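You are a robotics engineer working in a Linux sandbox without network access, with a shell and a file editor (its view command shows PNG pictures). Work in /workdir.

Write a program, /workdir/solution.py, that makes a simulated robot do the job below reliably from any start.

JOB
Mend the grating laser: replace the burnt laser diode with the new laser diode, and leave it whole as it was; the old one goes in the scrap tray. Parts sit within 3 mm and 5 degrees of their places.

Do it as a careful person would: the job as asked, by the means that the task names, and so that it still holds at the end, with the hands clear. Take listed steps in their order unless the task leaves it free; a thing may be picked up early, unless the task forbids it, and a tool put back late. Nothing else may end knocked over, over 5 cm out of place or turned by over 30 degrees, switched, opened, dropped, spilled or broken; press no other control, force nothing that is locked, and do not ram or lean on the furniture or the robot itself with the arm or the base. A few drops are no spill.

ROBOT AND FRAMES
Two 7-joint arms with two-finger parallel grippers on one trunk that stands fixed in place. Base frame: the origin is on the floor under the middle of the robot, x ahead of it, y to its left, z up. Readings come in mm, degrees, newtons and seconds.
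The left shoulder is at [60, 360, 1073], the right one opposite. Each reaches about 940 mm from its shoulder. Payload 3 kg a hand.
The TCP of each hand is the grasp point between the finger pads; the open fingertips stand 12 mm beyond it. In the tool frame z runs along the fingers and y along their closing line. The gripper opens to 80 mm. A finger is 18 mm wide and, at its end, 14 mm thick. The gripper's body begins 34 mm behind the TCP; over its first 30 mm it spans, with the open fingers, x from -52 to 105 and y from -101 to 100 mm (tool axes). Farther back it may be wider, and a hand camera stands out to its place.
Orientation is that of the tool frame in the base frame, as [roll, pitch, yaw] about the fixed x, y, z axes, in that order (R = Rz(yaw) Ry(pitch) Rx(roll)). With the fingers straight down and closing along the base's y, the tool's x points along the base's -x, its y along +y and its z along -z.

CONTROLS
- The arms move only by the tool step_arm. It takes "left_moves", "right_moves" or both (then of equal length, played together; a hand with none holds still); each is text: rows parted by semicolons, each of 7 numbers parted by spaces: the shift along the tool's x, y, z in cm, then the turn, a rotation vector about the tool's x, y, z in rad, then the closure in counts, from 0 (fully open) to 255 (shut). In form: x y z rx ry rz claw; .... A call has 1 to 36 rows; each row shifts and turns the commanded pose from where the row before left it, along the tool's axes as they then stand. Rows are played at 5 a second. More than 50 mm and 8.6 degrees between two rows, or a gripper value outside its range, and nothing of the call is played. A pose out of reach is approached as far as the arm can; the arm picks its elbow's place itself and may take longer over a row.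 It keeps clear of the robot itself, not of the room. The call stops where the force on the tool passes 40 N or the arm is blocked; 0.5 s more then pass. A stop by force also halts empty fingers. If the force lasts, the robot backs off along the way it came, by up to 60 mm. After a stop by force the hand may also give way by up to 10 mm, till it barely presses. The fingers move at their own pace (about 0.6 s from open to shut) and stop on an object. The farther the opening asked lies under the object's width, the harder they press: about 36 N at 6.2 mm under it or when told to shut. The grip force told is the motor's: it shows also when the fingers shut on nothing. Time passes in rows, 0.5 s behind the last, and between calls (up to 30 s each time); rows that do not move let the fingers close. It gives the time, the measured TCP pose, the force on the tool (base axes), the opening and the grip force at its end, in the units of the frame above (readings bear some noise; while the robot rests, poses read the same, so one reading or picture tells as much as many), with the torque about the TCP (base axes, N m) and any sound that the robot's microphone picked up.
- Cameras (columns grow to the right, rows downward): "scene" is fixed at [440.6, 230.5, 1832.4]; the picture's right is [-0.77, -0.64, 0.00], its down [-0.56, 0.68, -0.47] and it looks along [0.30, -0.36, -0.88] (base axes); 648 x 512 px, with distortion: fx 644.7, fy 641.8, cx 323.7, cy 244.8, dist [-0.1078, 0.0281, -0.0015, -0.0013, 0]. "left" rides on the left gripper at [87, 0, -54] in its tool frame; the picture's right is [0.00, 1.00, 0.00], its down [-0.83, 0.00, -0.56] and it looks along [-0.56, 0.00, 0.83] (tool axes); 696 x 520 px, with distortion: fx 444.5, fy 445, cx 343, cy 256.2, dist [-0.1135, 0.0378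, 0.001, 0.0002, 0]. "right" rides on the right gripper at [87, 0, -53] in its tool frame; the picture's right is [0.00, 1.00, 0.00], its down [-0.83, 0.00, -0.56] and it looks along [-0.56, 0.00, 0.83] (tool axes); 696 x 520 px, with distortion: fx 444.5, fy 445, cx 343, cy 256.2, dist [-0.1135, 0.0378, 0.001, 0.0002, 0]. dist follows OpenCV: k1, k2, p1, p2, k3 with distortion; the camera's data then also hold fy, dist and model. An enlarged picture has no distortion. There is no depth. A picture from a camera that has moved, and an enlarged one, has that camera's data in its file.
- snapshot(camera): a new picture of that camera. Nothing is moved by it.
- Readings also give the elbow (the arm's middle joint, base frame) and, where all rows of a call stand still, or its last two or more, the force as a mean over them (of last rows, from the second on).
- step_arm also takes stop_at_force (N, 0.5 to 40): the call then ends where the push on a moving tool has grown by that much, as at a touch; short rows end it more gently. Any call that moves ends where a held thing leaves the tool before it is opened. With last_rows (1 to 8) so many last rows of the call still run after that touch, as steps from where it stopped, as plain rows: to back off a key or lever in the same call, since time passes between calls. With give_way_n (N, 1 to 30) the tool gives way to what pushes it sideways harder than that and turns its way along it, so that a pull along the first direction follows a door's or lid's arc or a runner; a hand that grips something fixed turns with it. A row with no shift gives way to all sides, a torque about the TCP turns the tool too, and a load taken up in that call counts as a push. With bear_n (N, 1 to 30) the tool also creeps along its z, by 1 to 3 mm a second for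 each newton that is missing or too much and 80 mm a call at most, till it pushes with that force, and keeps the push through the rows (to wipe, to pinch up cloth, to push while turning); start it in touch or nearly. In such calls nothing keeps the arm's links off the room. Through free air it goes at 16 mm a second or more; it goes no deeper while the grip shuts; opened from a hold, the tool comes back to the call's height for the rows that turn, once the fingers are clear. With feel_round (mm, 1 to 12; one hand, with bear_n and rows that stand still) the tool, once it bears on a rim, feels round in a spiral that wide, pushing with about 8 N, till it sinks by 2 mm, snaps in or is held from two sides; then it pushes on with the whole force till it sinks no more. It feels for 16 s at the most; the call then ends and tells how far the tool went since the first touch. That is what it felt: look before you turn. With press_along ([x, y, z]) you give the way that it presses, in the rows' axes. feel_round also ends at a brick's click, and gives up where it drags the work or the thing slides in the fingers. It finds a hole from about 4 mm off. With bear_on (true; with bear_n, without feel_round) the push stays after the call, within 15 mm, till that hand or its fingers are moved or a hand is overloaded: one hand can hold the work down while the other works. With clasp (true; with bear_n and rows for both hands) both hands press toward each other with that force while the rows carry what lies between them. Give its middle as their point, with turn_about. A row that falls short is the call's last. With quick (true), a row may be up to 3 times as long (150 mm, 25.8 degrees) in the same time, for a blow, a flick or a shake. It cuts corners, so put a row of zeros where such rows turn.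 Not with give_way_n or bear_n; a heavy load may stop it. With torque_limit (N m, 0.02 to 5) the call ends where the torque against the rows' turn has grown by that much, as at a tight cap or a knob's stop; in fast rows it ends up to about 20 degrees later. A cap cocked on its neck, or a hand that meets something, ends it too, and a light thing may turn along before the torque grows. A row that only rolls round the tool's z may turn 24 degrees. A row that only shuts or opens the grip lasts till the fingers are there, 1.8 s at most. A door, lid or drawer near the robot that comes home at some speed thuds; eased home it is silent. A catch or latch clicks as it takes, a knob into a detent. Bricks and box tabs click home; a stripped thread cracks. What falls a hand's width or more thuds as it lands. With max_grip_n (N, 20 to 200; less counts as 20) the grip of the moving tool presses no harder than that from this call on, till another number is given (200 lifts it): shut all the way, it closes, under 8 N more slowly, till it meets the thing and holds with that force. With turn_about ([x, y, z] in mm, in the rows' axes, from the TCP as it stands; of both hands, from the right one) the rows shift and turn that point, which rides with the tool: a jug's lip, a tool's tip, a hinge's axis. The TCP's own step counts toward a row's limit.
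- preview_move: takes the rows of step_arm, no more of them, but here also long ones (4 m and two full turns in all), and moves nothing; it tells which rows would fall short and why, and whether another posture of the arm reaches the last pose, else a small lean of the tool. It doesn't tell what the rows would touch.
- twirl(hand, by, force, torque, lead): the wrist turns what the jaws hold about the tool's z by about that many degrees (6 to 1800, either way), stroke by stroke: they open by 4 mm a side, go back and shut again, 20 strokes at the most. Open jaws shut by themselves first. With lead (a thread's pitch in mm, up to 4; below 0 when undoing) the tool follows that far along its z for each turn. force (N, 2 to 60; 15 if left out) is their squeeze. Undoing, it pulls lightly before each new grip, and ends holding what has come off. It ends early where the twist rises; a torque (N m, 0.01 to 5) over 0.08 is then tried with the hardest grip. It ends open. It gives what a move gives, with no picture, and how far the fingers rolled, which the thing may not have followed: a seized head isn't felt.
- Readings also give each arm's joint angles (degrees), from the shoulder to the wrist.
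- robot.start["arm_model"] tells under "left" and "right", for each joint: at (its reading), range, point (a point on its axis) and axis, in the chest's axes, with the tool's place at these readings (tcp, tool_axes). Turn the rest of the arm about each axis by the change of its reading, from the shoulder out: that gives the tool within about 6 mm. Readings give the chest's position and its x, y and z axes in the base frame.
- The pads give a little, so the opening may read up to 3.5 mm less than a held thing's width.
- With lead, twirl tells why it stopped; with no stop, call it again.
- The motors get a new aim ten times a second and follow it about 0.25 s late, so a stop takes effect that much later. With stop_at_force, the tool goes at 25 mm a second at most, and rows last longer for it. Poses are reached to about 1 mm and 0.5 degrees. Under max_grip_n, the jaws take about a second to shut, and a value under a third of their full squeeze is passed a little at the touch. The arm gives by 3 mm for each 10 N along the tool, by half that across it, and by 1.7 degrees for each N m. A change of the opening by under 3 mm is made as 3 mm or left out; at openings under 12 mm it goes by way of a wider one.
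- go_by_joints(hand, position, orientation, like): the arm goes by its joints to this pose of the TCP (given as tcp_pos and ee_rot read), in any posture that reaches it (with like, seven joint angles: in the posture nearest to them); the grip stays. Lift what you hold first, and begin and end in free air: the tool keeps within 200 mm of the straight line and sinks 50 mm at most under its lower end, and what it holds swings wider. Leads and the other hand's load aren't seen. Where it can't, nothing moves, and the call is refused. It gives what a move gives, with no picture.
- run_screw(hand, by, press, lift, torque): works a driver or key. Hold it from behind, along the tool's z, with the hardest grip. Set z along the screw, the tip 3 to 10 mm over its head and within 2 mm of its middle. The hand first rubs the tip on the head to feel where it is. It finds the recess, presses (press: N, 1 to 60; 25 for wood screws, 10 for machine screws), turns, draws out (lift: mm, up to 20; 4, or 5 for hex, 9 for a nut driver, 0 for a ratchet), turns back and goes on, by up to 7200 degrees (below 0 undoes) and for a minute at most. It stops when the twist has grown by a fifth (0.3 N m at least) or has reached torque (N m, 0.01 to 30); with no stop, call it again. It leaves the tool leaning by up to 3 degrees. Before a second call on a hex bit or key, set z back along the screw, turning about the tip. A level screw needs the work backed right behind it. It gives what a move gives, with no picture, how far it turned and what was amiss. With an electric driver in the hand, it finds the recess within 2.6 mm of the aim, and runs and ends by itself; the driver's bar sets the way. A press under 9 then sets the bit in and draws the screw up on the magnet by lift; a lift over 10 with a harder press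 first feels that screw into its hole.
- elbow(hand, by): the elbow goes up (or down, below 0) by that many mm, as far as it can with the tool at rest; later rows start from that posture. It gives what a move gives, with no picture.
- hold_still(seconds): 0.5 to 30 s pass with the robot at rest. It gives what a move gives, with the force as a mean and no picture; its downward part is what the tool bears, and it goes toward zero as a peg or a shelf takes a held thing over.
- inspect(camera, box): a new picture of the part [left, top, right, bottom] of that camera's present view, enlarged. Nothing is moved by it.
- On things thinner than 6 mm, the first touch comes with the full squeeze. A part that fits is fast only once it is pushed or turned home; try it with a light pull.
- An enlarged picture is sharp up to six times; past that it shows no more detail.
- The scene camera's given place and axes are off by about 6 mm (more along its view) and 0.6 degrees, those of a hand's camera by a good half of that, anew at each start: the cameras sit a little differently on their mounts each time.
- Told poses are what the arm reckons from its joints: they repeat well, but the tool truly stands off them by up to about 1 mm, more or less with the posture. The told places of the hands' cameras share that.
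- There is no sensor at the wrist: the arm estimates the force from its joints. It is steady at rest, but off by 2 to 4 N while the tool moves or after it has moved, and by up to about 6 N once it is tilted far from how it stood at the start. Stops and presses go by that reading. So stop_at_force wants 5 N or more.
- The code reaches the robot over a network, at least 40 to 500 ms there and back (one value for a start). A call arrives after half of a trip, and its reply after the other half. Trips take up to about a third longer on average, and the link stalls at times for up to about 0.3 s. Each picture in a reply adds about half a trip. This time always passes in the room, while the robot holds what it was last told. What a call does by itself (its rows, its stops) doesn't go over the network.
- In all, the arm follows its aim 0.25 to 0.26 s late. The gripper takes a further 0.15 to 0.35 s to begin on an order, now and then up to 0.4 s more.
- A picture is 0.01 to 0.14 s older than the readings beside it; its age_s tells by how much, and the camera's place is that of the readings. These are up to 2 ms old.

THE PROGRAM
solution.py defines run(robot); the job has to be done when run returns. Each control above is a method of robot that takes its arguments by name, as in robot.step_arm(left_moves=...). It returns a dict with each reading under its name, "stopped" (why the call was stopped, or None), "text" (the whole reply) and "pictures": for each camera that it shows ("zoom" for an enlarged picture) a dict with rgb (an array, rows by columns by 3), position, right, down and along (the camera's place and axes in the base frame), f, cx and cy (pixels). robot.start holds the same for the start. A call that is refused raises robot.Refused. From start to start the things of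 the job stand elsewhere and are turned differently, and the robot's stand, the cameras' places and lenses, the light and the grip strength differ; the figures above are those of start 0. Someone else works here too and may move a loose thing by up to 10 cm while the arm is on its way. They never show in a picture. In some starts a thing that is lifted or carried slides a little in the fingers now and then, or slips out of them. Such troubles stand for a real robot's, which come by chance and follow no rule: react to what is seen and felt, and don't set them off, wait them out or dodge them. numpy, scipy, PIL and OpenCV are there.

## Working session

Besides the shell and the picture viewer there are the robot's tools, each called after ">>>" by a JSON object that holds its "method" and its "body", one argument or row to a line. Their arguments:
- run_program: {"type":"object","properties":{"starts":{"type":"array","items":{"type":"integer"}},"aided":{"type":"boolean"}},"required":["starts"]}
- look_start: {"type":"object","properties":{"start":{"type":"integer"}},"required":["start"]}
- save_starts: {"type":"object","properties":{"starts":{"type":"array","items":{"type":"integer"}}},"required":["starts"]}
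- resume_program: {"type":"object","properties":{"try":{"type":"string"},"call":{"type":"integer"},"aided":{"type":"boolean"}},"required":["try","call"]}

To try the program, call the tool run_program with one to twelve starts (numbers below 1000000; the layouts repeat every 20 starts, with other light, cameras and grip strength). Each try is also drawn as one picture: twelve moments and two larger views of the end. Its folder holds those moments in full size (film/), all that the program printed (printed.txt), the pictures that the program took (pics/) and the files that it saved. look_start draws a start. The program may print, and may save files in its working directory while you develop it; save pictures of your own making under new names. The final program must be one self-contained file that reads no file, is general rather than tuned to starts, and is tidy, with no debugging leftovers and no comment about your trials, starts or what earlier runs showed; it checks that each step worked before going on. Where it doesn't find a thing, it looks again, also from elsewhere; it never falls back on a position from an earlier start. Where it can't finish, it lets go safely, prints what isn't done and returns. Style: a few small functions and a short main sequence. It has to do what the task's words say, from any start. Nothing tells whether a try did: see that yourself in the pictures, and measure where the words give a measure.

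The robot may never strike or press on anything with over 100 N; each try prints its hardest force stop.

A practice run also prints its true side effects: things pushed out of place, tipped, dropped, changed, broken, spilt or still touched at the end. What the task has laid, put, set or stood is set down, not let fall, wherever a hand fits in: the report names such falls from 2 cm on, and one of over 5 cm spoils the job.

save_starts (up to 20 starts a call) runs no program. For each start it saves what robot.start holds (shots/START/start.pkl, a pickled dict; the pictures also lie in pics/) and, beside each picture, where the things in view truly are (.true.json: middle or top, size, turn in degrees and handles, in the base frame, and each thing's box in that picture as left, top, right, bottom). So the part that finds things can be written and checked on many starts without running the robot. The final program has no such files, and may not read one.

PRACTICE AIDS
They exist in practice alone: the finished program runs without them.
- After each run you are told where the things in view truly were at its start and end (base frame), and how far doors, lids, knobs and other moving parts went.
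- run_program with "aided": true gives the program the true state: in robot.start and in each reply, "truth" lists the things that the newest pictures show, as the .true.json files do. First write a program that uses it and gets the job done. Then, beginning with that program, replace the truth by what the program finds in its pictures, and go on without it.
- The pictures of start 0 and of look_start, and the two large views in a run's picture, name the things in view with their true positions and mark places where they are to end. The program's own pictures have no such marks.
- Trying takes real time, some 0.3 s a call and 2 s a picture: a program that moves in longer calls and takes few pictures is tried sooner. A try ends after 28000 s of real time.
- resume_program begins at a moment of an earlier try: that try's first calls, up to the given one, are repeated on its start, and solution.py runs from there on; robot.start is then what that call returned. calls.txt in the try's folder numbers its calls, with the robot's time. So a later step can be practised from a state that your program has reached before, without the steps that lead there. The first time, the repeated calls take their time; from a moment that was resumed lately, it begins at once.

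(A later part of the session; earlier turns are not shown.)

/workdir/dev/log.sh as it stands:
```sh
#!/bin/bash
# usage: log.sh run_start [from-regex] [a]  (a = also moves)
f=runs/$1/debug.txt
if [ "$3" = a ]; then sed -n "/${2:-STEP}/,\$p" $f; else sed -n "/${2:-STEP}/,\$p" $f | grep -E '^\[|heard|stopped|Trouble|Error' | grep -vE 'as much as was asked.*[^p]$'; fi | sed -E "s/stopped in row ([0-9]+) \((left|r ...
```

```bash
cd /workdir; W=200 dev/log.sh 022_start22 '^.335. take' a | head -20 | cut -c1-200; echo; W=140 dev/log.sh 022_start23 '^.266. TRUE' | grep -vE "look (left|right) (laser|scrap|diode holder)|in socket" | head -48
```

```text
[335] take new diode short 0.5 width 15.0 
[335] in socket new diode [15.4 -27.6 -5.9] 
 <336> r t 535.0 n 5 [742. -87.3 947.5] [180. 38. -153.9] F [1.3 0.4 -1.2] w 15.0 J [33 32 -8 107 42 5 -39] 
[336] carry new diode 13.9 [773.3 -88.8 933.4 21.3 38. 0. ] 
 <337> r t 536.9 n 6 [773.2 -88.4 979.3] [-179.6 38.2 -158.4] F [1.5 0.2 -2.2] w 15.0 J [40 34 -19 101 36 10 -27] 
[339] grip new diode 0.92 [-0.2 0.6 0. ] yaw 0.0 ERR [-0.5 0.6 0. ] ty -170.0 s85
[341] look right laser 0.78 0.77 [763.8 -110.9 869.5] yaw -122.9 ERR [-0.2 1.1 -0.5] ty -122.0 s86
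 <342> r t 540.3 n 4 [774.3 -88.7 948.5] [179.8 37.8 -159.2] F [1.8 0.4 -0.5] w 15.0 J [39 37 -17 100 40 8 -30] 
 <343> r t 541.9 n 9 [773.8 -88.9 942.6] [179.8 37.8 -159.1] F [1.2 -0.5 -1.2] w 15.0 J [38 37 -16 100 41 8 -31] sf6 TOUCH4 
[343] sink new diode short 9.1 [-0.1 -0.2 9.1 -0.2 -0.2 0.2] 
 <344> r t 559.4 n 8 [769.5 -89.4 934.3] [-179.7 39.2 -157.9] F [10.5 -1.3 5.7] w 15.0 J [35 37 -11 101 41 4 -34] {'bear_n': 10, 'feel_round': 4} 
[344] felt [-4.4 -0.7 0.8 1. 1.2 -0.3] 
 <345> r t 560.7 n 3 [770.5 -89. 934.2] [-179.9 37.4 -158.6] F [-3.1 -5.2 7.4] w 15.0 J [37 37 -15 101 39 7 -30] heard: snap
 <346> r t 562.0 n 3 [772.3 -88.6 933.8] [179.9 37.9 -158.9] F [-5.2 -4. 8.3] w 15.0 J [37 38 -14 100 40 6 -31] 
 <347> r t 564.3 n 8 [772.6 -88.3 932.6] [179.8 39.1 -159.1] F [-9.9 -6.2 26. ] w 15.0 J [35 38 -12 100 40 4 -32] {'bear_n': 27} 
[347] pushed True [-1.3 0.4 -0.9 -0.2 1.1 0.2] 
 <348> r t 566.4 n 1 [772.6 -88.4 932.6] [179.8 39.1 -159.1] F [1.5 0.6 -1. ] w 24.1 J [35 38 -12 101 40 4 -32] 
 <349> r t 567.4 n 7 [772.8 -88.4 931.2] [179.8 38.7 -159.1] F [0.5 1. -0.9] w 24.1 J [35 38 -12 100 40 5 -32] stopped in row 2 (right hand): the force on the tool passed its limit at 40 N (the readin
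[349] TROUBLE the right hand did not get through: stopped in row 2 (right hand): the force on the tool passed its limit at 40 N (the readings are from after the stop); the commanded pose is now the me
 <350> r t 568.7 n 3 [772.8 -88.4 931.2] [179.8 38.7 -159.1] F [1.6 1.1 -1.7] w 24.1 J [35 38 -12 100 40 5 -32] 

[266] TRUE new diode [-13.1 -89.9 8.7] 178.0 90 
[266] STEP fit_new_diode 2 
[271] look right new diode 0.40 0.41 [754. 41.1 919.6] yaw -99.0 z [-0.149, -0.935, 0.321] ERR [69.7 30.7 40. ] ty 178.0 tilt 90 s58
[272] look right new diode 0.35 0.43 [784.7 80.3 884.5] yaw 69.4 z [0.325, 0.832, -0.451] ERR [98.1 61.1 8.7] ty 178.0 tilt 90 s59
[273] look right new diode 0.35 0.41 [662.3 -15.1 915.8] yaw -103.3 z [-0.215, -0.94, 0.265] ERR [-21.6 -25.4 36.4] ty 178.0 tilt 90 s60
[273] look right new diode NOT SEEN 0.5599999999999999 s61
[274] look right new diode 0.42 0.32 [768.5 63.3 905.9] yaw 63.5 z [0.445, 0.885, -0.139] ERR [81.3 43.9 28.6] ty 178.0 tilt 90 s62
[275] look right new diode 0.40 0.51 [686.6 12.3 880.4] yaw -92.2 z [-0.038, -0.999, 0.006] ERR [1.8 2.3 2.4] ty 178.0 tilt 90 s63
[276] look right new diode 0.38 0.51 [686.1 11.7 881.3] yaw -92.1 z [-0.036, -0.999, 0.006] ERR [1.2 1.7 3.2] ty 178.0 tilt 90 s64
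[276] look right new diode NOT SEEN 0.61 s65
[278] look left new diode 0.45 0.51 [747.9 66.8 920. ] yaw 114.4 z [-0.394, 0.889, 0.233] ERR [64.9 47.3 40.8] ty 178.0 tilt 90 s66
[279] look left new diode 0.38 0.38 [789.4 34.7 890. ] yaw 121.0 z [-0.477, 0.787, 0.391] ERR [106.7 15.8 10. ] ty 178.0 tilt 90 s67
[280] look left new diode 0.38 0.37 [753.2 62.1 914.9] yaw 112.2 z [-0.377, 0.923, 0.078] ERR [70.1 42.5 36.5] ty 178.0 tilt 90 s68
[280] look left new diode NOT SEEN 0.5599999999999999 s69
[281] look left new diode 0.40 0.44 [791.3 22.4 877.4] yaw 137.4 z [-0.709, 0.644, 0.289] ERR [109.8 4.1 -2.1] ty 178.0 tilt 90 s70
[282] look left new diode 0.38 0.35 [757.7 58. 909.7] yaw 114.1 z [-0.407, 0.912, 0.052] ERR [74.7 38.5 31.5] ty 178.0 tilt 90 s71
[283] look left new diode 0.38 0.48 [754.8 60.9 912.4] yaw 113.3 z [-0.385, 0.9, 0.203] ERR [71.7 41.4 33.4] ty 178.0 tilt 90 s72
[283] look left new diode NOT SEEN 0.61 s73
[287] look right new diode 0.57 0.43 [753.8 45.3 919.6] yaw -110.4 z [-0.282, -0.774, 0.567] ERR [70.2 34.2 38.7] ty 178.0 tilt 90 s74
[288] look right new diode 0.54 0.43 [679.6 8.3 892.8] yaw -99.4 z [-0.164, -0.944, 0.287] ERR [-4.5 -2. 13.3] ty 178.0 tilt 90 s75
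[289] look right new diode 0.52 0.38 [671.7 11. 909.5] yaw 72.5 z [0.28, 0.782, -0.556] ERR [-14.7 -7.9 34.3] ty 178.0 tilt 90 s76
[289] look right new diode NOT SEEN 0.5599999999999999 s77
[290] look right new diode 0.64 0.53 [686.3 10.2 878.7] yaw -91.4 z [-0.024, -1.0, -0.013] ERR [1.4 0.2 0.8] ty 178.0 tilt 90 s78
[291] look right new diode 0.47 0.33 [692.1 12. 877.8] yaw 93.3 z [-0.053, 0.99, 0.131] ERR [7.4 -7.9 -0.9] ty 178.0 tilt 90 s79
[292] look right new diode 0.42 0.37 [781.6 62.9 881.1] yaw 103.6 z [-0.236, 0.972, 0.007] ERR [97.7 43.1 3.1] ty 178.0 tilt 90 s80
[292] look right new diode NOT SEEN 0.61 s81
[298] look left new diode 0.58 0.55 [680.9 12.7 884.3] yaw -106.2 z [-0.23, -0.87, 0.437] ERR [-3. 2.1 4.1] ty 178.0 tilt 90 s82
[299] look left new diode 0.58 0.57 [682.3 11.8 881. ] yaw -92.7 z [-0.048, -0.998, 0.032] ERR [-2.4 1.8 2.9] ty 178.0 tilt 90 s83
[303] look left new diode 0.66 0.56 [684. 10.5 878.3] yaw -93.7 z [-0.064, -0.996, 0.068] ERR [-0.6 0.5 0. ] ty 178.0 tilt 90 s85
[304] look left new diode 0.57 0.49 [682.3 11.9 881.9] yaw -107.9 z [-0.257, -0.839, 0.479] ERR [-1.4 1.1 1.5] ty 178.0 tilt 90 s86
[305] look left new diode 0.51 0.45 [681.6 12.4 883.5] yaw -81.4 z [0.136, -0.923, -0.359] ERR [-4. 2.1 7.3] ty 178.0 tilt 90 s87
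[305] look left new diode NOT SEEN 0.5599999999999999 s88
[306] look left new diode 0.48 0.55 [684.6 10.2 877.2] yaw -92.2 z [-0.038, -0.999, 0.016] ERR [-0.2 0.2 -0.9] ty 178.0 tilt 90 s89
[307] look left new diode 0.45 0.56 [683.6 10.7 879.1] yaw -94.3 z [-0.075, -0.993, 0.087] ERR [-1. 0.6 0.7] ty 178.0 tilt 90 s90
[308] look left new diode 0.43 0.38 [690. 26.9 879.1] yaw 84.3 z [0.1, 0.993, 0.067] ERR [4.5 7. 0.8] ty 178.0 tilt 90 s91
[308] look left new diode NOT SEEN 0.61 s92
[309] way new diode left -2.9 [687.6 16.7 885.4 -2.7 -0. -1.8] 44 41 
[312] look left new diode 0.50 0.50 [683. 9.7 879.5] yaw -92.5 z [-0.043, -0.999, 0.015] ERR [-1.8 -0.3 1.4] ty 178.0 tilt 90 s93
[313] look left new diode 0.45 0.41 [766.5 61. 934.2] yaw -75.7 z [0.102, -0.023, 0.995] ERR [81. 46.1 51.2] ty 178.0 tilt 90 s94
[314] look left new diode 0.39 0.50 [682.9 9.7 879.6] yaw -92.4 z [-0.041, -0.999, 0.012] ERR [-1.9 -0.3 1.5] ty 178.0 tilt 90 s95
[314] look left new diode NOT SEEN 0.5599999999999999 s96
[315] look left new diode 0.50 0.45 [821.4 67.4 889.4] yaw 110.3 z [-0.346, 0.936, 0.056] ERR [138.2 47.8 11.1] ty 178.0 tilt 90 s97
[316] look left new diode 0.45 0.55 [785.2 58.5 909. ] yaw 53.5 z [0.576, 0.724, -0.38] ERR [97.3 39.8 32.9] ty 178.0 tilt 90 s98
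[317] look left new diode 0.45 0.47 [823. 67.2 888.7] yaw 89.5 z [-0.013, 0.995, -0.096] ERR [138. 47.2 11.2] ty 178.0 tilt 90 s99
[317] look left new diode NOT SEEN 0.61 s100
[317] TROUBLE the new diode is not where it was seen 
[320] TRUE new diode [-9.2 -96.8 7.8] 178.0 90 
[320] STEP fit_new_diode 3 
```

```bash
cd /workdir; ls; ls src dev; wc -l src/*; cat build.sh
```

```text
__pycache__
build.sh
dev
pics
runs
shots
solution.py
src
start0
dev:
ba.pkl
base.py
brief.sh
colstat.py
debug.py
drop.py
ed.py
exp0.py
fallen.py
fullpics.py
log.sh
mc.py
mcfall.py
mcpick.py
mcpull.py
mont.py
offplan.py
shotset.py
showlog.py
util.py
vis.py

src:
a_vision.py
b_things.py
c_arm.py
d_bench.py
e_job.py
  270 src/a_vision.py
   70 src/b_things.py
  185 src/c_arm.py
  228 src/d_bench.py
  400 src/e_job.py
 1153 total
#!/bin/bash
cd /workdir
if [ "$1" = final ]; then cat src/[a-e]_*.py | grep -v '#D$' > solution.py
else cat src/[a-e]_*.py dev/debug.py > solution.py; [ -n "$1" ] && cat "$1" >> solution.py; fi
python3 -m py_compile solution.py; wc -l solution.py
```

```bash
cd /workdir; cat src/a_*.py src/b_*.py
```

```text
"""Mend the grating laser: hood off, burnt diode into the scrap tray, new diode in, hood on.

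Lengths are mm and angles degrees. A pose is a 4 x 4 matrix. A station is a hand's pose as
[x, y, z, yaw, lean, tilt]: all angles zero is fingers down with the camera towards the robot,
and a positive lean lowers the camera.
"""
import copy
import re
from contextlib import suppress
from itertools import product

import cv2
import numpy as np
from numpy.linalg import inv, norm
from scipy.spatial.distance import cdist
from scipy.spatial.transform import Rotation


class Trouble(Exception):
    """A step did not work out."""


# ---------------------------------------------------------------- geometry

def pose(place=(0, 0, 0), yaw=0, pitch=0, roll=0):
    T = np.eye(4)
    T[:3, :3] = Rotation.from_euler('ZYX', [yaw, pitch, roll], degrees=True).as_matrix()
    T[:3, 3] = place
    return T


def apply(T, points):
    return np.asarray(points, float) @ T[:3, :3].T + T[:3, 3]


def nudge(T, motion):
    """T shifted along, and turned on the spot about, the base's x, y and z."""
    N = pose(T[:3, 3] + motion[:3], *motion[:2:-1])
    N[:3, :3] = N[:3, :3] @ T[:3, :3]
    return N


def turned(T, yaw):
    return nudge(T, np.array([0, 0, 0, 0, 0, yaw]))


def heading(T):
    return np.degrees(np.arctan2(T[1, 0], T[0, 0]))


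def upright(T):
    return T[2, 2] > .9


def level(T):
    """The pose in which a thing comes to rest: upright if it nearly is, else on its side."""
    return pose(T[:3, 3], heading(T)) if upright(T) else pose(T[:3, 3], np.degrees(np.arctan2(T[1, 2], T[0, 2])), 90)


def near(A, B, distance, angle=180):
    return all(np.less_equal(apart(A, B), (distance, angle)))


def apart(A, B):
    """Distance and angle between two poses."""
    return norm(A[:3, 3] - B[:3, 3]), np.degrees(Rotation.from_matrix((inv(A) @ B)[:3, :3]).magnitude())


def tool(station):
    return pose(station[:3], station[3], -station[4], station[5]) @ np.diag([-1, 1, -1, 1])


def raised(station, by):
    return station + np.array([0, 0, by, 0, 0, 0])


def between(a, b, step=25):
    """Stations from a (left out) to b, a row apart."""
    return np.linspace(a, b, int(max(norm((b - a)[:3]) / step, norm((b - a)[3:]) / 6)) + 2)[1:]


def grid(*axes):
    return np.stack(np.meshgrid(*axes, indexing='ij'), -1).reshape(-1, len(axes)).astype(float)


def prism(x, y, z, cut=0.):
    """Corners of a box whose upright edges are chamfered."""
    inset = np.array([cut, -cut])
    return np.vstack([grid(x + inset, y, z), grid(x, y + inset, z)])


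def lathe(*rings):
    """Points of a round body, from (radius, z) pairs."""
    angle = np.arange(32) * np.pi / 16
    return np.vstack([np.stack([r * np.cos(angle), r * np.sin(angle), 0 * angle + z], 1) for r, z in rings])


def shell(boxes, step=5):
    """Points on the faces of boxes, each given as its x, y and z ranges."""
    points = [grid(*[np.linspace(a, b, int((b - a) / step) + 2) for a, b in box]) for box in boxes]
    return np.vstack([p[(p[:, :, None] == box).any((1, 2))] for p, box in zip(points, boxes)])


def gap(T, boxes, points):
    """Least distance from boxes at pose T to points; negative where a point is inside."""
    local, low, high = T[:3, :3].T @ points.T - (T[:3, 3] @ T[:3, :3])[:, None], boxes[..., :1], boxes[..., 1:]
    local = local.compress(((local > low.min(0) - 15) & (local < high.max(0) + 15)).all(0), axis=1)
    out = np.maximum(low - local, local - high)
    return (norm(np.maximum(out, 0), axis=1) + np.minimum(out.max(1), 0)).min(initial=15)


def lowest(T, boxes):
    return T[2, 3] + (boxes * T[2, :3, None]).min(2).sum(1).min()


# ---------------------------------------------------------------- pictures

# Ranges of log(red / green), log(blue / green) and log brightness, relative to the bare bench.
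COLOURS = {
    'teal': ((-9, -.3), (-.3, .4), (-9, 9)),
    'blue': ((-9, -.15), (.45, 9), (-9, 9)),
    'red': ((.55, 9), (-.15, 9), (-9, 9)),
    'copper': ((.33, 9), (-9, -.2), (-9, 9)),
    'brass': ((.1, .5), (-9, -.35), (-9, 9)),
    'black': ((-.3, .35), (-.4, .4), (-9, -.45)),
    'slate': ((-.2, .03), (.02, .4), (-9, -.2)),
}


class Picture:
    """An undistorted picture with its camera."""

    def __init__(self, data, white=None, offset=(0, 0, 0)):
        self.K = np.array([[data['f'], 0, data['cx']], [0, data.get('fy', data['f']), data['cy']], [0, 0, 1]])
        self.axes = np.array([data['right'], data['down'], data['along']])
        self.place = data['position'] + np.dot(offset, self.axes)
        self.lens = np.array(data.get('dist', [0] * 5), float)
        self.rgb = cv2.undistort(data['rgb'], self.K, self.lens).astype(np.float32)
        self.size = np.array(self.rgb.shape[1::-1])
        log = np.log(cv2.GaussianBlur(self.rgb, (0, 0), .8) + 6)
        self.tone = np.stack([log[..., 0] - log[..., 1], log[..., 2] - log[..., 1], log.mean(2)], -1)
        self.white = np.median(self.tone, (0, 1)) if white is None else white
        self.masks = {}

    def within(self, T):
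        """The same picture with its camera told in the frame T."""
        pic = copy.copy(self)
        pic.place, pic.axes = apply(inv(T), self.place), self.axes @ T[:3, :3]
        return pic

    def project(self, points):
        v = (points - self.place) @ self.axes.T @ self.K.T
        return v[..., :2] / np.maximum(v[..., 2:], 1)

    def scale(self, point):
        return self.K[0, 0] / norm(point - self.place)

    def mask(self, colour):
        if colour not in self.masks:
            low, high = np.transpose(COLOURS[colour]) + self.white
            self.masks[colour] = ((self.tone > low) & (self.tone < high)).all(2).astype(np.float32)
        return self.masks[colour]

    def at(self, image, points, outside=0):
        """The image's values where the points show."""
        uv = np.round(self.project(points)).astype(int)
        seen = np.clip(uv, 0, self.size - 1)
        return np.where((seen == uv).all(-1), image[seen[..., 1], seen[..., 0]], outside)


def sample(image, uv):
    return cv2.remap(image, uv.astype(np.float32), None, cv2.INTER_LINEAR, borderMode=cv2.BORDER_REPLICATE)


def outline(pic, model, T):
    """Yield colour, model points and outward normals along the silhouette of each convex part.
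    It is left out where it runs into a part of the same colour, unless it is that of a flat top."""
    pixels = [pic.project(apply(T, points)).astype(np.float32) for _, points in model]
    hulls = [cv2.convexHull(uv, returnPoints=False)[:, 0] for uv in pixels]
    for i, (colour, points) in enumerate(model):
        ring = np.append(hulls[i], hulls[i][0])
        step = np.diff(pixels[i][ring], axis=0)
        length = np.append(0, norm(step, axis=1).cumsum())
        at = np.linspace(0, length[-1], int(np.clip(length[-1] / 3, 8, 200)), endpoint=False) + .1
        edge = np.clip(np.searchsorted(length, at) - 1, 0, len(step) - 1)
        own = np.stack([np.interp(at, length, c) for c in points[ring].T], 1)
        normal = step[edge][:, ::-1] * [1, -1] / np.maximum(np.diff(length)[edge, None], 1e-6)
        uv = pic.project(apply(T, own))
        keep = ((uv > 4) & (uv < pic.size - 5)).all(1)
        for j, (other, _) in enumerate(model):
            if j != i and other == colour and np.ptp(points[:, 2]):
                keep &= [cv2.pointPolygonTest(pixels[j][hulls[j]], tuple(q), False) < 0 for q in uv + 3 * normal]
        if keep.any():
            yield colour, own[keep], normal[keep]


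def match(pic, model, T, reach):
    """Seek each outline point's edge within `reach` pixels. Give rows of model point, pixel and
    normal, and the number of points tried."""
    rows, count = [np.zeros((0, 7))], 0
    offsets = np.arange(-reach - 4, reach + 5)
    for colour, own, normal in outline(pic, model, T):
        lines = pic.project(apply(T, own))[:, None] + offsets[:, None] * normal[:, None]
        rgb, mask = sample(pic.rgb, lines), sample(pic.mask(colour), lines)
        slope = norm(rgb[:, 2:] - rgb[:, :-2], axis=2)
        (inner, outer), sides = [(v[:, 1:-7] + v[:, 2:-6], v[:, 7:-1] + v[:, 8:]) for v in (mask, rgb)]
        least = 6 + .1 * rgb[:, 4:-4].mean(2)
        sharp, contrast = slope[:, 3:-3] > least, norm(sides[0] - sides[1], axis=2) > 3 * least
        worth = np.where((inner - outer > .8) & contrast, 1, .2 * (sharp & (inner > 1)))
        score = worth * slope[:, 3:-3] / (1 + np.abs(offsets[4:-4]) / reach)
        best = score.argmax(1)
        weight = np.take_along_axis(slope, best[:, None] + np.arange(1, 6), 1) ** 2 + 1e-6
        pixel = lines[np.arange(len(own)), best + 4] + normal * (weight @ np.arange(-2, 3) / weight.sum(1))[:, None]
        rows.append(np.hstack([own, pixel, normal])[score.max(1) > 0])
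        count += len(own)
    return np.vstack(rows), count


def fit(pic, model, seed, play, reach=5.):
    """Fit a model's outline to the picture; `play` is the seed's doubt along and about x, y and z.
    Give the share of the outline that lies on edges, and the pose."""
    def misses(q):
        uv = pic.project(apply(nudge(seed, q * play), rows[:, :3]))
        return ((uv - rows[:, 3:5]) * rows[:, 5:]).sum(1) / scale

    scale, q = pic.scale(seed[:3, 3]), np.zeros(6)
    for mm in np.geomspace(reach, .4, 8):
        rows, count = match(pic, model, nudge(seed, q * play), int(mm * scale + 3))
        if len(rows) < 12:
            return 0, seed
        for _ in range(2):
            miss = misses(q)
            slope = np.array([misses(q + d) - miss for d in 1e-3 * np.eye(6)]) / 1e-3
            weight = (.04 + .3 / scale) ** -2 / len(rows) / (1 + (miss / (mm / 1.5 + .5 / scale)) ** 2) ** 2
            q = q - np.linalg.solve(slope * weight @ slope.T + np.eye(6), slope * weight @ miss + q)
    return np.sum(np.abs(misses(q)) < .25 + 1 / scale) / max(count, 40), nudge(seed, q * play)


def fits(pic, model, seeds, play, reach):
    """The fits from several seeds, the best first."""
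    return sorted((fit(pic, model, seed, play, reach) for seed in seeds), key=lambda f: -f[0])


def likeness(pic, model, T, shifts):
    """For each shift of T, how well the model's colours fill its outline and stop at it."""
    score = 0
    for colour, points in model:
        centre, sides = points.mean(0), np.diag(np.ptp(points, axis=0) / 2)[:2]
        spokes = np.vstack([points[::1 + len(points) // 20] - centre] + 2 * [sides, -sides])
        for size, weight in ((.5, .5), (.85, 1), (1.3, -1)):
            score += weight * pic.at(pic.mask(colour), apply(T, centre + size * spokes) + shifts[:, None]).mean(1)
    return score


def guesses(pic, model, rest, span, count):
    """The likeliest poses of a model that lies like `rest`, but shifted within `span` and turned anyhow."""
    colour, points = model[0]
    size, middle = np.ptp(points, axis=0), apply(rest, points.mean(0))
    cells = middle + grid(*[np.arange(-s, s, size.min() / 8) for s in span], [0])
    cells = cells[pic.at(cv2.blur(pic.mask(colour), (5, 5)), cells) > .5]
    cells = cells[::1 + len(cells) // 3000]
    yaws = np.arange(0, 360, 12)
    starts = [pose(yaw=yaw) @ pose(-middle) @ rest for yaw in yaws]
    scores = np.array([likeness(pic, model, T, cells) for T in starts])
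    for _ in range(count):
        if scores.max(initial=0) < .5:
            return
        turn, cell = np.unravel_index(scores.argmax(), scores.shape)
        yield from (turned(pose(cells[cell]) @ starts[turn], yaw) for yaw in (0, -18, 18))
        scores[np.ix_((yaws - yaws[turn] + 30) % 180 < 60, norm(cells - cells[cell], axis=1) < .6 * size.max())] = 0


# ---------------------------------------------------------------- things

class Thing:
    """`model` is its coloured convex parts, `boxes` its bulk, `rests` the poses in which it may lie
    relative to the bench top, `tumbles` those after a fall, `play` the doubt of a pose, and `proof`
    the share of its outline that has to be seen where it is not expected."""

    def __init__(self, name, model, boxes, rests=(np.eye(4),), tumbles=(), play=(8, 8, 2, 0, 0, 10), proof=.5):
        self.name, self.model, self.rests, self.tumbles, self.proof = name, model, rests, tumbles, proof
        self.play, self.boxes = np.array(play), np.array(boxes, float)
        self.points = shell(self.boxes)
        self.pose, self.fallen = None, False

    def bulk(self):
        return apply(self.pose, self.points)

    def variants(self, T):
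        """Poses for which T may have been mistaken: a little aside and, of a diode, higher or end for end."""
        twins = [pose((0, 0, z)) for z in (5, 10)] if upright(T) else [pose((0, 0, z), roll=180) for z in (0, -10)]
        poses = [T] + [T @ twin for twin in twins if self.name.endswith('diode')]
        return [pose(shift) @ S for S in poses for shift in grid((0, -6, 6), (0, -6, 6), [0])]


PLATE = 30  # heights above the bench
LEDGE = 24
TRAY_FLOOR = 4
COVER = pose((0, 0, LEDGE))  # the closed hood in the laser's frame
SOCKET = pose((-30, 0, 58.7))  # a seated diode in the laser's frame
LYING = pose((0, 0, 8), 0, 90)  # a diode on the bench, its pin towards -x


def make_diode(name, colour):
    body, pin = lathe((8, -12.5), (8, 11.1), (7, 12.4)), lathe((4.5, -12.5), (4.5, -21.6), (3.5, -22.6))
    tumbles = [pose((0, 0, z), 0, pitch) @ LYING for z, pitch in product((8, 38), (-25, 0, 25))]
    tumbles += [pose((0, 0, z + lift), 0, pitch) for z in (0, PLATE) for lift, pitch in ((22.5, 0), (12.5, 180))]
    return Thing(name, [('brass', pin), (colour, body)], [[(-8, 8), (-8, 8), (-22.5, 12.5)]],
                 [pose((0, 0, z)) @ LYING for z in (0, PLATE)], tumbles, (5, 5, 2, 0, 0, 10), .61)


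def make_hood():
    handle = np.vstack([prism((-25.5, 25.5), (-6.8, 6.8), (57, 75.5), 1.5), prism((-24, 24), (-5.3, 5.3), (77,))])
    body, top = prism((-63.2, 63.2), (-39.2, 39.2), (0, 56.3), .4), prism((-63, 63), (-39, 39), (56.4,), .4)
    tumbles = [pose((0, 0, 20), 0, pitch, roll) for pitch, roll in product((0, 18), (0, -25, 25))] + [pose((0, 0, 39), roll=90)]
    return Thing('hood', [('teal', body), ('teal', top), ('black', handle)],
                 [[(-64, 64), (-40, 40), (0, 57)], [(-26, 26), (-7, 7), (57, 77)]],
                 [pose((0, 0, z)) for z in (0, LEDGE)], tumbles, (8, 8, 5, 1, 1, 10))


def make_laser():
    block, barrel = prism((-44, -16), (-14, 14), (30, 46), 2), lathe((5.4, -16), (5.4, -9))[:, ::-1] + (0, 0, 37.2)
    mount = pose((35.7, 5.2, 0), 45)
    grating = apply(mount, prism((-5.9, 5.9), (-10.9, 10.9), (30, 50)))
    laser = Thing('laser', [('copper', block), ('black', barrel), ('black', grating)],
                  [[(-66, 66), (-42, 42), (0, 24)], [(-60, 60), (-36, 36), (24, 30)], [(-44, -16), (-14, 14), (30, 46)],
                   [(-16, -9), (-6, 6), (30, 43)], [(-56, -48), (24, 32), (30, 34)], [(48, 56), (-32, -24), (30, 34)]])
    laser.points = np.vstack([laser.points, apply(mount, shell([[(-6, 6), (-11, 11), (30, 50)], [(6, 16), (2, 9), (34, 46)]]))])
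    return laser


def make_tray():
    return Thing('scrap tray', [('red', prism((-45, 45), (-35, 35), (1, 21), 5))],
                 [[(x - 2, x + 2), (-35, 35), (0, 22)] for x in (-43, 43)] +
                 [[(-45, 45), (y - 2, y + 2), (0, 22)] for y in (-33, 33)])


def make_holder():
    return Thing('diode holder', [('slate', prism((-19, 19), (-36, 36), z, 2)) for z in ((0, 18), (18,))],
                 [[(-19, 19), (-36, 36), (0, 18)]])
```

```bash
cd /workdir; cat src/c_*.py src/d_*.py
```

```text
# ---------------------------------------------------------------- arms

PAD = np.array([(10.4, -1.5, 8.6), (10.4, 9.2, 8.6), (10.4, 9.3, -5.4), (-7, -.15, -6.5), (-7, 8.2, -6.5),
                (-4.3, -1.2, 7), (-.3, -1.6, 8.6)])  # a finger pad's outline, y from its gripping face
HAND = np.array([[(-21, 21), (-102, 102), (-105, -34)], [(-26, 26), (-85, 85), (-105, -50)], [(-32, 32), (-55, 55), (-105, -50)],
                 [(-53, -19), (-17, 17), (-82, -44)], [(73, 97), (-14, 14), (-82, -48)],
                 [(25, 110), (-14, 14), (-100, -63)], [(-52, 46), (-82, 82), (-147, -105)],
                 [(-48, 48), (-48, 48), (-260, -147)]], float)
HAND_SHELL = shell(HAND, 10)
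REACH = 716  # from the shoulder to the wrist


def fingers(opening):
    return np.array([[(-9, 9), sorted((s * opening / 2, s * (opening / 2 + thick))), z]
                     for s in (-1, 1) for thick, z in ((15, (-6, 12)), (21, (-18, -6)), (27, (-34, -18)))], float)


def hand_points(T, opening):
    return apply(T, np.vstack([HAND_SHELL, shell(fingers(opening))]))


def on_tips(station, opening):
    """The tool's pose when the fingertips, not the TCP, are at the station's height."""
    return tool(raised(station, station[2] - lowest(tool(station), fingers(opening))))


class Arm:
    def __init__(self, robot, side):
        self.robot, self.side, self.sign = robot, side, 1 if side == 'left' else -1
        self.shoulder = np.add(robot.start['chest position'], robot.start['arm_model'][side]['point'][0])
        self.load = self.grip = self.white = None  # grip: the load's pose in the tool frame
        self.opening, self.offset, self.snapped = 80, np.zeros(3), False
        self.read(robot.start)
        self.posture = self.joints

    def read(self, reply):
        self.T = pose(reply[self.side + '_tcp_pos'], *reply[self.side + '_ee_rot'][::-1])
        self.station, self.width = self.station_of(self.T), reply[self.side + '_grip_width']
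        self.joints, self.force = list(reply[self.side + '_joint angles']), norm(reply[self.side + '_force'])
        self.snapped |= bool(re.search('heard:.*snap', reply.get('text', '')))

    def station_of(self, T):
        yaw, lean, tilt = np.degrees(np.arctan2([-T[1, 0], -T[2, 0], T[2, 1]], [-T[0, 0], np.hypot(*T[:2, 0]), -T[2, 2]]))
        middle = -72 * self.sign  # of the wrist's range
        return np.array([*T[:3, 3], (yaw - middle + 180) % 360 - 180 + middle, lean, tilt])

    def wrist(self, T):
        towards = apply(inv(T), self.shoulder)[:2]
        return apply(T, [*(88 * towards / norm(towards)), -207])

    def slack(self, station):
        """How far the station lies inside the arm's reach and its wrist's range."""
        span = max(norm(self.wrist(tool(raised(station, z))) - self.shoulder) for z in (0, 50))
        out = station[:2] - self.shoulder[:2]
        twist = self.sign * (np.degrees(np.arctan2(out[1], out[0])) - station[3])
        outwards = station[4] * np.cos(np.radians(twist))
        return min(REACH - span, span - 360 - 2 * outwards, (twist + 115) / 1.5, (195 - twist) / 1.5)

    def over(self, station):
        return near(self.T, tool(raised(station, 60)), 16, 20)

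    def within_reach(self, station):
        while norm(self.wrist(tool(station)) - self.shoulder) > REACH:
            station = station + np.append(self.shoulder - station[:3], [0, 0, 0]) * [.01, .01, 0, 0, 0, 0]
        return station

    def rows(self, stations):
        poses = [self.T] + [tool(s) for s in stations]
        steps = [inv(a) @ b for a, b in zip(poses, poses[1:])]
        return [[*(d[:3, 3] / 10), *Rotation.from_matrix(d[:3, :3]).as_rotvec()] for d in steps]

    def moves(self, rows):
        claw = round(255 * (1 - self.opening / 80))
        return {self.side + '_moves': '; '.join(' '.join(f'{v:.5f}' for v in row) + f' {claw}' for row in rows)}

    def can_follow(self, path):
        rows = self.rows(path[::-1 - len(path) // 36][::-1])
        return re.search('every row is in reach|the other arm', self.robot.preview_move(**self.moves(rows))['text'])

    def play(self, rows, **options):
        for i in range(0, len(rows), 36):
            reply = self.robot.step_arm(**self.moves(rows[i:i + 36]), **options)
            self.read(reply)
            if self.load and self.width < 9:
                self.load.fallen = True
                raise Trouble(f'the {self.unload().name} left the fingers')
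            if reply['stopped']:
                break
        return reply

    def follow(self, path, step=25, **options):
        legs = [between(a, b, step) for a, b in zip([self.station, *path], path)]
        return self.play(self.rows(np.vstack(legs)), **options)

    def move(self, *path, step=25):
        """Go through free air, and settle on the last station."""
        for _ in range(3):
            stopped = self.follow([*path, path[-1], path[-1]], step)['stopped']
            if stopped or near(self.T, tool(path[-1]), 2.5, 1.5):
                break
            path = path[-1:]
        if stopped or not near(self.T, tool(path[-1]), 5, 3):
            raise Trouble(f'the {self.side} hand did not get through: {stopped or "out of reach"}')

    def unwind(self, station):
        """Go by the joints to a station in free air, back into the arm's first posture."""
        T = tool(station)
        angles = Rotation.from_matrix(T[:3, :3]).as_euler('xyz', degrees=True)
        self.read(self.robot.go_by_joints(hand=self.side, position=T[:3, 3].tolist(), orientation=angles.tolist(),
                                          like=self.posture))

    def lift(self, by, step=10):
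        self.move(self.within_reach(raised(self.station, by)), step=step)

    def press(self, force, **options):
        return self.play([[0] * 6] * 8, bear_n=force, press_along=list(-self.T[2, :3]), **options)

    def touch(self, station, force=7):
        """Go slowly to the station or until something is met; give the height above the station."""
        self.follow([station], 2.5, stop_at_force=force)
        return self.station[2] - station[2]

    def set_opening(self, opening):
        self.opening = opening
        self.play([[0] * 6])

    def unload(self):
        thing, self.load = self.load, None
        thing.pose = level(self.T @ self.grip)
        return thing

    def release(self):
        """Open a little and rise clear."""
        if self.load:
            self.unload()
        self.set_opening(min(self.width + 9, 80))
        self.lift(45)

    def picture(self):
        return Picture(self.robot.snapshot(camera=self.side)['pictures'][self.side], self.white, self.offset)

    def enlarged(self, pic, points):
        """A picture enlarged to the points, or pic itself where they already fill it."""
        uv = pic.project(points)
        half = max(58, .6 * np.ptp(uv[:, 0]) + 10, .8 * np.ptp(uv[:, 1]) + 14) * np.array([1, .75])
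        if half[0] > 270:
            return pic
        middle = (uv.min(0) + uv.max(0)) / 2
        middle -= (middle - pic.K[:2, 2]) * -pic.lens[0] * (norm(middle - pic.K[:2, 2]) / pic.K[0, 0]) ** 2
        middle = np.clip(middle, half, pic.size - half)
        box = [int(v) for v in (*(middle - half), *(middle + half))]
        close = Picture(self.robot.inspect(camera=self.side, box=box)['pictures']['zoom'], pic.white, self.offset)
        points = grid(range(20, close.size[0], 20), range(20, close.size[1], 20), [1]) @ inv(close.K).T @ close.axes
        points = close.place + 100 * points
        gain = np.median(close.at(close.tone[..., 2], points) - pic.at(pic.tone[..., 2], points))
        close.white = pic.white + (0, 0, gain)
        return close

    def calibrate(self):
        """Learn the bench's colour, and the camera's true place from where it shows the open pads."""
        self.white, self.offset = None, np.zeros(3)
        pic = self.picture()
        self.white, pic = pic.white, pic.within(self.T)
        model = [('black', (PAD + (0, self.width / 2, 0)) * (1, s, 1)) for s in (-1, 1)]
        shifts = grid(*[np.arange(-12, 13, 1.5)] * 3)
        seeds = [pose(shifts[likeness(pic, model, np.eye(4), shifts).argmax()]), *map(pose, grid(*[(-3, 0, 3)] * 3))]
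        share, T = fits(pic, model, seeds, np.array([5, 5, 5, 0, 0, 0]), 3)[0]
        note('pads', self.side, f'{share:.2f}', -T[:3, 3]) #D
        if share > .6:
            self.offset = pic.axes @ -T[:3, 3]
        return share > .6

    def measure_grip(self):
        """See how the load sits between the pads, in which it can slide and swivel; small changes are likelier."""
        close = self.enlarged(self.picture(), apply(self.T @ self.grip, self.load.points))
        seeds = [pose((x, 0, z), 0, swivel) @ self.grip for x, z, swivel in grid((0, -6, 6), (0, 6), (0, -8, 8))]
        play = np.array([3, 1, 3, 1, 3, 4 if self.width > 25 else 1])
        share, grip = max(fits(close.within(self.T), self.load.model, seeds, play, 4),
                          key=lambda f: 100 * f[0] - sum(apart(f[1] @ inv(self.grip), np.eye(4))))
        note('grip', self.load.name, f'{share:.2f}', show(inv(self.grip) @ grip), shot=(close, self.load, self.T @ grip)) #D
        if share < .3:
            raise Trouble(f'the {self.load.name} is not seen in the hand')
        self.grip = grip


# ---------------------------------------------------------------- the bench: looking and planning

# Stations of the left hand from the bench's centre, 'aside' from its shoulder. The right one's are mirrored.
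POSTS = {'lookout': (-210, 230, 330, -42, 8), 'overhead': (-90, 60, 260, -15, 0), 'aside': (450, 180, 110, -30, 0)}


def all_round(T, cost=0):
    return [(turned(T, yaw), cost) for yaw in range(0, 360, 12)]


class Bench:
    """What is known of the work, and the two arms."""

    def __init__(self, robot):
        self.arms = [Arm(robot, 'right'), Arm(robot, 'left')]
        self.hood, self.laser, self.tray, self.holder = make_hood(), make_laser(), make_tray(), make_holder()
        self.burnt, self.new = make_diode('burnt diode', 'black'), make_diode('new diode', 'brass')
        self.things = [self.hood, self.laser, self.tray, self.holder, self.burnt, self.new]
        self.centre = np.array([700., 0, 870])  # where to look first; corrected once the hood is seen
        self.views, self.clutter = [], np.zeros((0, 3))
        self.seat = None  # where the hand found the hood, relative to the laser as the watcher sees it
        self.watcher, self.tried = self.arms[0], []

    @property
    def height(self):
        return self.centre[2]

    def other(self, arm):
        return self.arms[arm is self.arms[0]]

    def known(self, *skip):
        return [thing for thing in self.things if thing.pose is not None and thing not in skip]

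    def post(self, arm, name):
        x, y, z, yaw, lean = POSTS[name]
        origin = arm.shoulder if name == 'aside' else self.centre
        return arm.within_reach(np.array([*(origin + (x, y * arm.sign, z)), yaw * arm.sign, lean, 0]))

    def at(self, arm, name):
        return near(arm.T, tool(self.post(arm, name)), 6, 3)

    def withdraw(self, arm):
        """Bring a hand to its lookout, with the arm untwisted."""
        lookout = self.post(arm, 'lookout')
        try:
            if not self.at(arm, 'lookout'):
                self.travel(arm, lookout, 80)
        except Trouble:
            if arm.station[2] < self.height + 150:
                raise
        if not self.at(arm, 'lookout') or max(abs(arm.joints[2]), abs(arm.joints[4])) > 30:
            with suppress(arm.robot.Refused):
                arm.unwind(lookout)

    def park(self, looker=None):
        """Withdraw both hands; one that stands aside stays there unless it is to look."""
        for arm in sorted(self.arms, key=lambda a: (self.at(a, 'aside'), -a.station[2])):
            if arm is looker or not self.at(arm, 'aside'):
                self.withdraw(arm)

    def make_way(self, arm):
        """Leave the whole bench to this arm."""
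        other = self.other(arm)
        if not self.at(other, 'aside'):
            self.withdraw(other)
            other.move(self.post(other, 'aside'))

    def look(self, arm, thing, pic=None):
        """Find the thing with this arm's camera from where it is; where it was last is tried first."""
        pic = pic or arm.picture()
        play = thing.play + np.multiply(thing.fallen, (0, 0, 4, 8, 8, 0))

        def around(place, rests, span, count):
            return [T for rest in rests for T in guesses(pic, thing.model, pose([*place, self.height]) @ rest, span, count)]

        def confirmed(seeds, proof):
            seen = []
            for share, T in fits(pic, thing.model, seeds, play, max(4, np.ptp(thing.points) / 12)):
                if share > .25 and len(seen) < 3 and not any(near(T, S, 9, 10) for S in seen):
                    seen.append(T)
                    close = arm.enlarged(pic, apply(T, np.vstack([points for _, points in thing.model])))
                    rough_share = share #D
                    share, T = fits(close, thing.model, thing.variants(T), play, 3)[0]
                    note('look', arm.side, thing.name, f'{rough_share:.2f} {share:.2f}', show(T), shot=(close, thing, T)) #D
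                    if share > proof:
                        if thing is self.hood and thing.pose is not None and T[:3, 0] @ thing.pose[:3, 0] < 0:
                            T = T @ pose(yaw=180)
                        thing.pose = T
                        return True
            note('look', arm.side, thing.name, 'NOT SEEN', proof, shot=(pic, thing, None)) #D
            return False

        seeds = [] if thing.pose is None else thing.variants(thing.pose)
        if thing.fallen:
            seeds += around(thing.pose[:2, 3], thing.tumbles, (80, 80), 2)
            seeds += [] if thing is self.hood else thing.variants(self.laser.pose @ SOCKET)
        if seeds and confirmed(seeds, thing.proof - (.05 if thing.fallen else .14)):
            return True
        return confirmed(around(self.centre[:2], thing.rests, (260, 450), 6), thing.proof)

    def look_round(self, arm, thing):
        """Look at the thing and, in the same picture, at a diode's neighbours."""
        pic = arm.picture()
        found = self.look(arm, thing, pic)
        for other in (self.holder, self.tray, self.laser):
            if found and thing in (self.burnt, self.new) and (other.pose is None or near(other.pose, thing.pose, 90)):
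                self.look(arm, other, pic)
        return found

    def search(self, thing, arms=None):
        """Find the thing from the lookouts, else from overhead; give the arm that saw it."""
        for overhead, arm in product((False, True), arms or self.arms):
            self.park(arm)
            if overhead:
                self.make_way(arm)
                self.travel(arm, self.post(arm, 'overhead'), 80)
            if self.look_round(arm, thing):
                return arm
        raise Trouble(f'the {thing.name} is nowhere to be seen')

    def peer(self, thing):
        """Take a close look at the thing and its neighbours with the nearer hand."""
        arm = self.arms[int(thing.pose[1, 3] > 0)]
        self.make_way(arm)
        self.travel(arm, arm.within_reach(np.array([*thing.pose[:3, 3] + (0, 0, 120), -30 * arm.sign, 0, 0])), 80)
        self.look_round(arm, thing)

    def backdrop(self):
        """Keep-out slope behind the work, where the leaflet leans."""
        foot = 15 + max([self.centre[0] + 100] + [thing.bulk()[:, 0].max() for thing in self.known(self.hood)])
        y, z = grid(np.arange(-500, 500, 12), np.arange(0, 270, 12)).T
        return np.stack([foot + .7 * z, self.centre[1] + y, self.height + z], 1)

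    def scenery(self, *skip):
        return np.vstack([self.clutter, self.backdrop()] + [thing.bulk() for thing in self.known(*skip)])

    def obstacles(self, arm, *skip):
        """Points of everything that this arm's hand must keep clear of."""
        other = self.other(arm)
        return np.vstack([self.scenery(arm.load, *skip), hand_points(other.T, other.width)])

    def room(self, arm, station, opening, points, load=None, grip=None):
        """Least clearance of the hand and its load at a station. The fingers get by with less."""
        T, tips = tool(station), fingers(opening)
        wrist = arm.wrist(T)
        rooms = [gap(T, HAND, points), lowest(T, HAND) - self.height,
                 2 * gap(T, tips, points[points[:, 2] > lowest(T, tips)]) + 1,
                 cdist([wrist], points).min() - 60, wrist[2] - 60 - self.height]
        if load:
            rooms.append(gap(T @ grip, load.boxes, points[points[:, 2] > lowest(T @ grip, load.boxes)]) + 3)
        return min(rooms)

    def best(self, arm, places, grip, opening, points, load=None):
        """Of places, given as (pose, cost), the easiest for a thing in this grip: (ease, station, pose).
        Ease is the clearance, up to 14 mm, less the cost; a place without clearance never wins."""
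        found = (-99, None, None)
        for T, cost in places:
            station = arm.station_of(T @ inv(grip))
            cost += norm((station - arm.station)[:4]) / 300 + max(0, -arm.sign * station[1] - 60) / 50
            room = min(arm.slack(station) / 2, 14)
            if room > 0 and room - cost > found[0] and abs(station[4]) < 65 and abs(station[5]) < 30:
                seated = near(T, self.laser.pose, 70)
                room = min(room, self.room(arm, station, opening, points, None if seated else load, grip))
                if room > 0 and room - cost > found[0]:
                    found = room - cost, station, T
        return found

    def plan(self, thing, grips, goals, least, aid=None):
        """The easiest way (arm, grip, opening, station) to take a thing so that it can be put on one of the
        goals, or None. Grips are (pose, opening, cost); aid(arm, station) is the ease of the other hand's part."""
        points, takes = self.scenery(thing), []
        facings = {opening: self.facings(thing, opening) for opening in {grip[1] for grip in grips}}
        for arm, (grip, opening, cost) in product(self.arms, grips):
            for place in facings[opening]:
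                ease, station, _ = self.best(arm, [place], grip, opening, points)
                if ease > least:
                    extra = 4 * sum(a is arm and norm(s - station) < 12 for a, s in self.tried) + 2 * (not arm.over(station))
                    takes.append((ease - cost - extra, cost + extra, arm, grip, opening, station))
        top, way, onward = -99, None, {}
        for ease, cost, arm, grip, opening, station in sorted(takes, key=lambda t: -t[0]):
            if ease > top:
                if (arm, id(grip)) not in onward:
                    onward[arm, id(grip)] = self.best(arm, goals, grip, opening, points, thing)[0]
                later = min(onward[arm, id(grip)], aid(arm, station) if aid else 99)
                ease = min(ease, later - cost)
                if later > least and ease > top and arm.can_follow(self.route(arm, raised(station, 50), 80) + [station]):
                    top, way = ease, (arm, grip, opening, station)
        if way: note('way', thing.name, way[0].side, f'{top:.1f}', way[3], way[2], len(takes)) #D
        return way

    def facings(self, thing, opening):
        """Poses as which a thing may be taken: a lying diode lines up as the fingers close."""
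        if thing is self.hood:
            return [(thing.pose, 0)]
        if upright(thing.pose):
            return all_round(level(thing.pose))
        return [(turned(thing.pose, yaw), abs(yaw) / 5) for yaw in np.array([0, -1, 1]) * (15 if opening < 30 else 8)]

    def route(self, arm, goal, opening):
        """The lowest clear way to a station: up, across and down."""
        points = self.obstacles(arm)
        for rise in range(0, 241, 15):
            top = min(arm.station[2], goal[2]) + rise
            ends = [raised(s, max(top - s[2], 0)) for s in (arm.station, goal)]
            path = [arm.within_reach(s) for s in (ends[0], *between(*ends))]
            if all(lowest(tool(s), fingers(opening)) > self.height + 15 and
                   self.room(arm, s, opening, points, arm.load, arm.grip) > 14 and
                   (not arm.load or lowest(tool(s) @ arm.grip, arm.load.boxes) > self.height + 15) for s in path):
                break
        return path + [goal]

    def travel(self, arm, goal, opening=None):
        path = self.route(arm, goal, opening or arm.width)
        if opening not in (None, arm.opening):
            arm.move(path[0])
            arm.opening = opening
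        arm.move(*path)

    def roughness(self, T, radius):
        """How far from bare the bench looks round T, in the view that shows it best."""
        points = apply(T, grid(*[np.linspace(-r, r, 25) for r in radius], [0]))
        return min(pic.at(edges, points, 9).max() for pic, edges in self.views)

    def bare_spots(self, xs, ys, radius, count):
        spots = [pose((x, y, self.height)) for x, y in grid(xs, ys)]
        return sorted(((T, 40 * self.roughness(T, radius)) for T in spots), key=lambda s: s[1])[:count]
```

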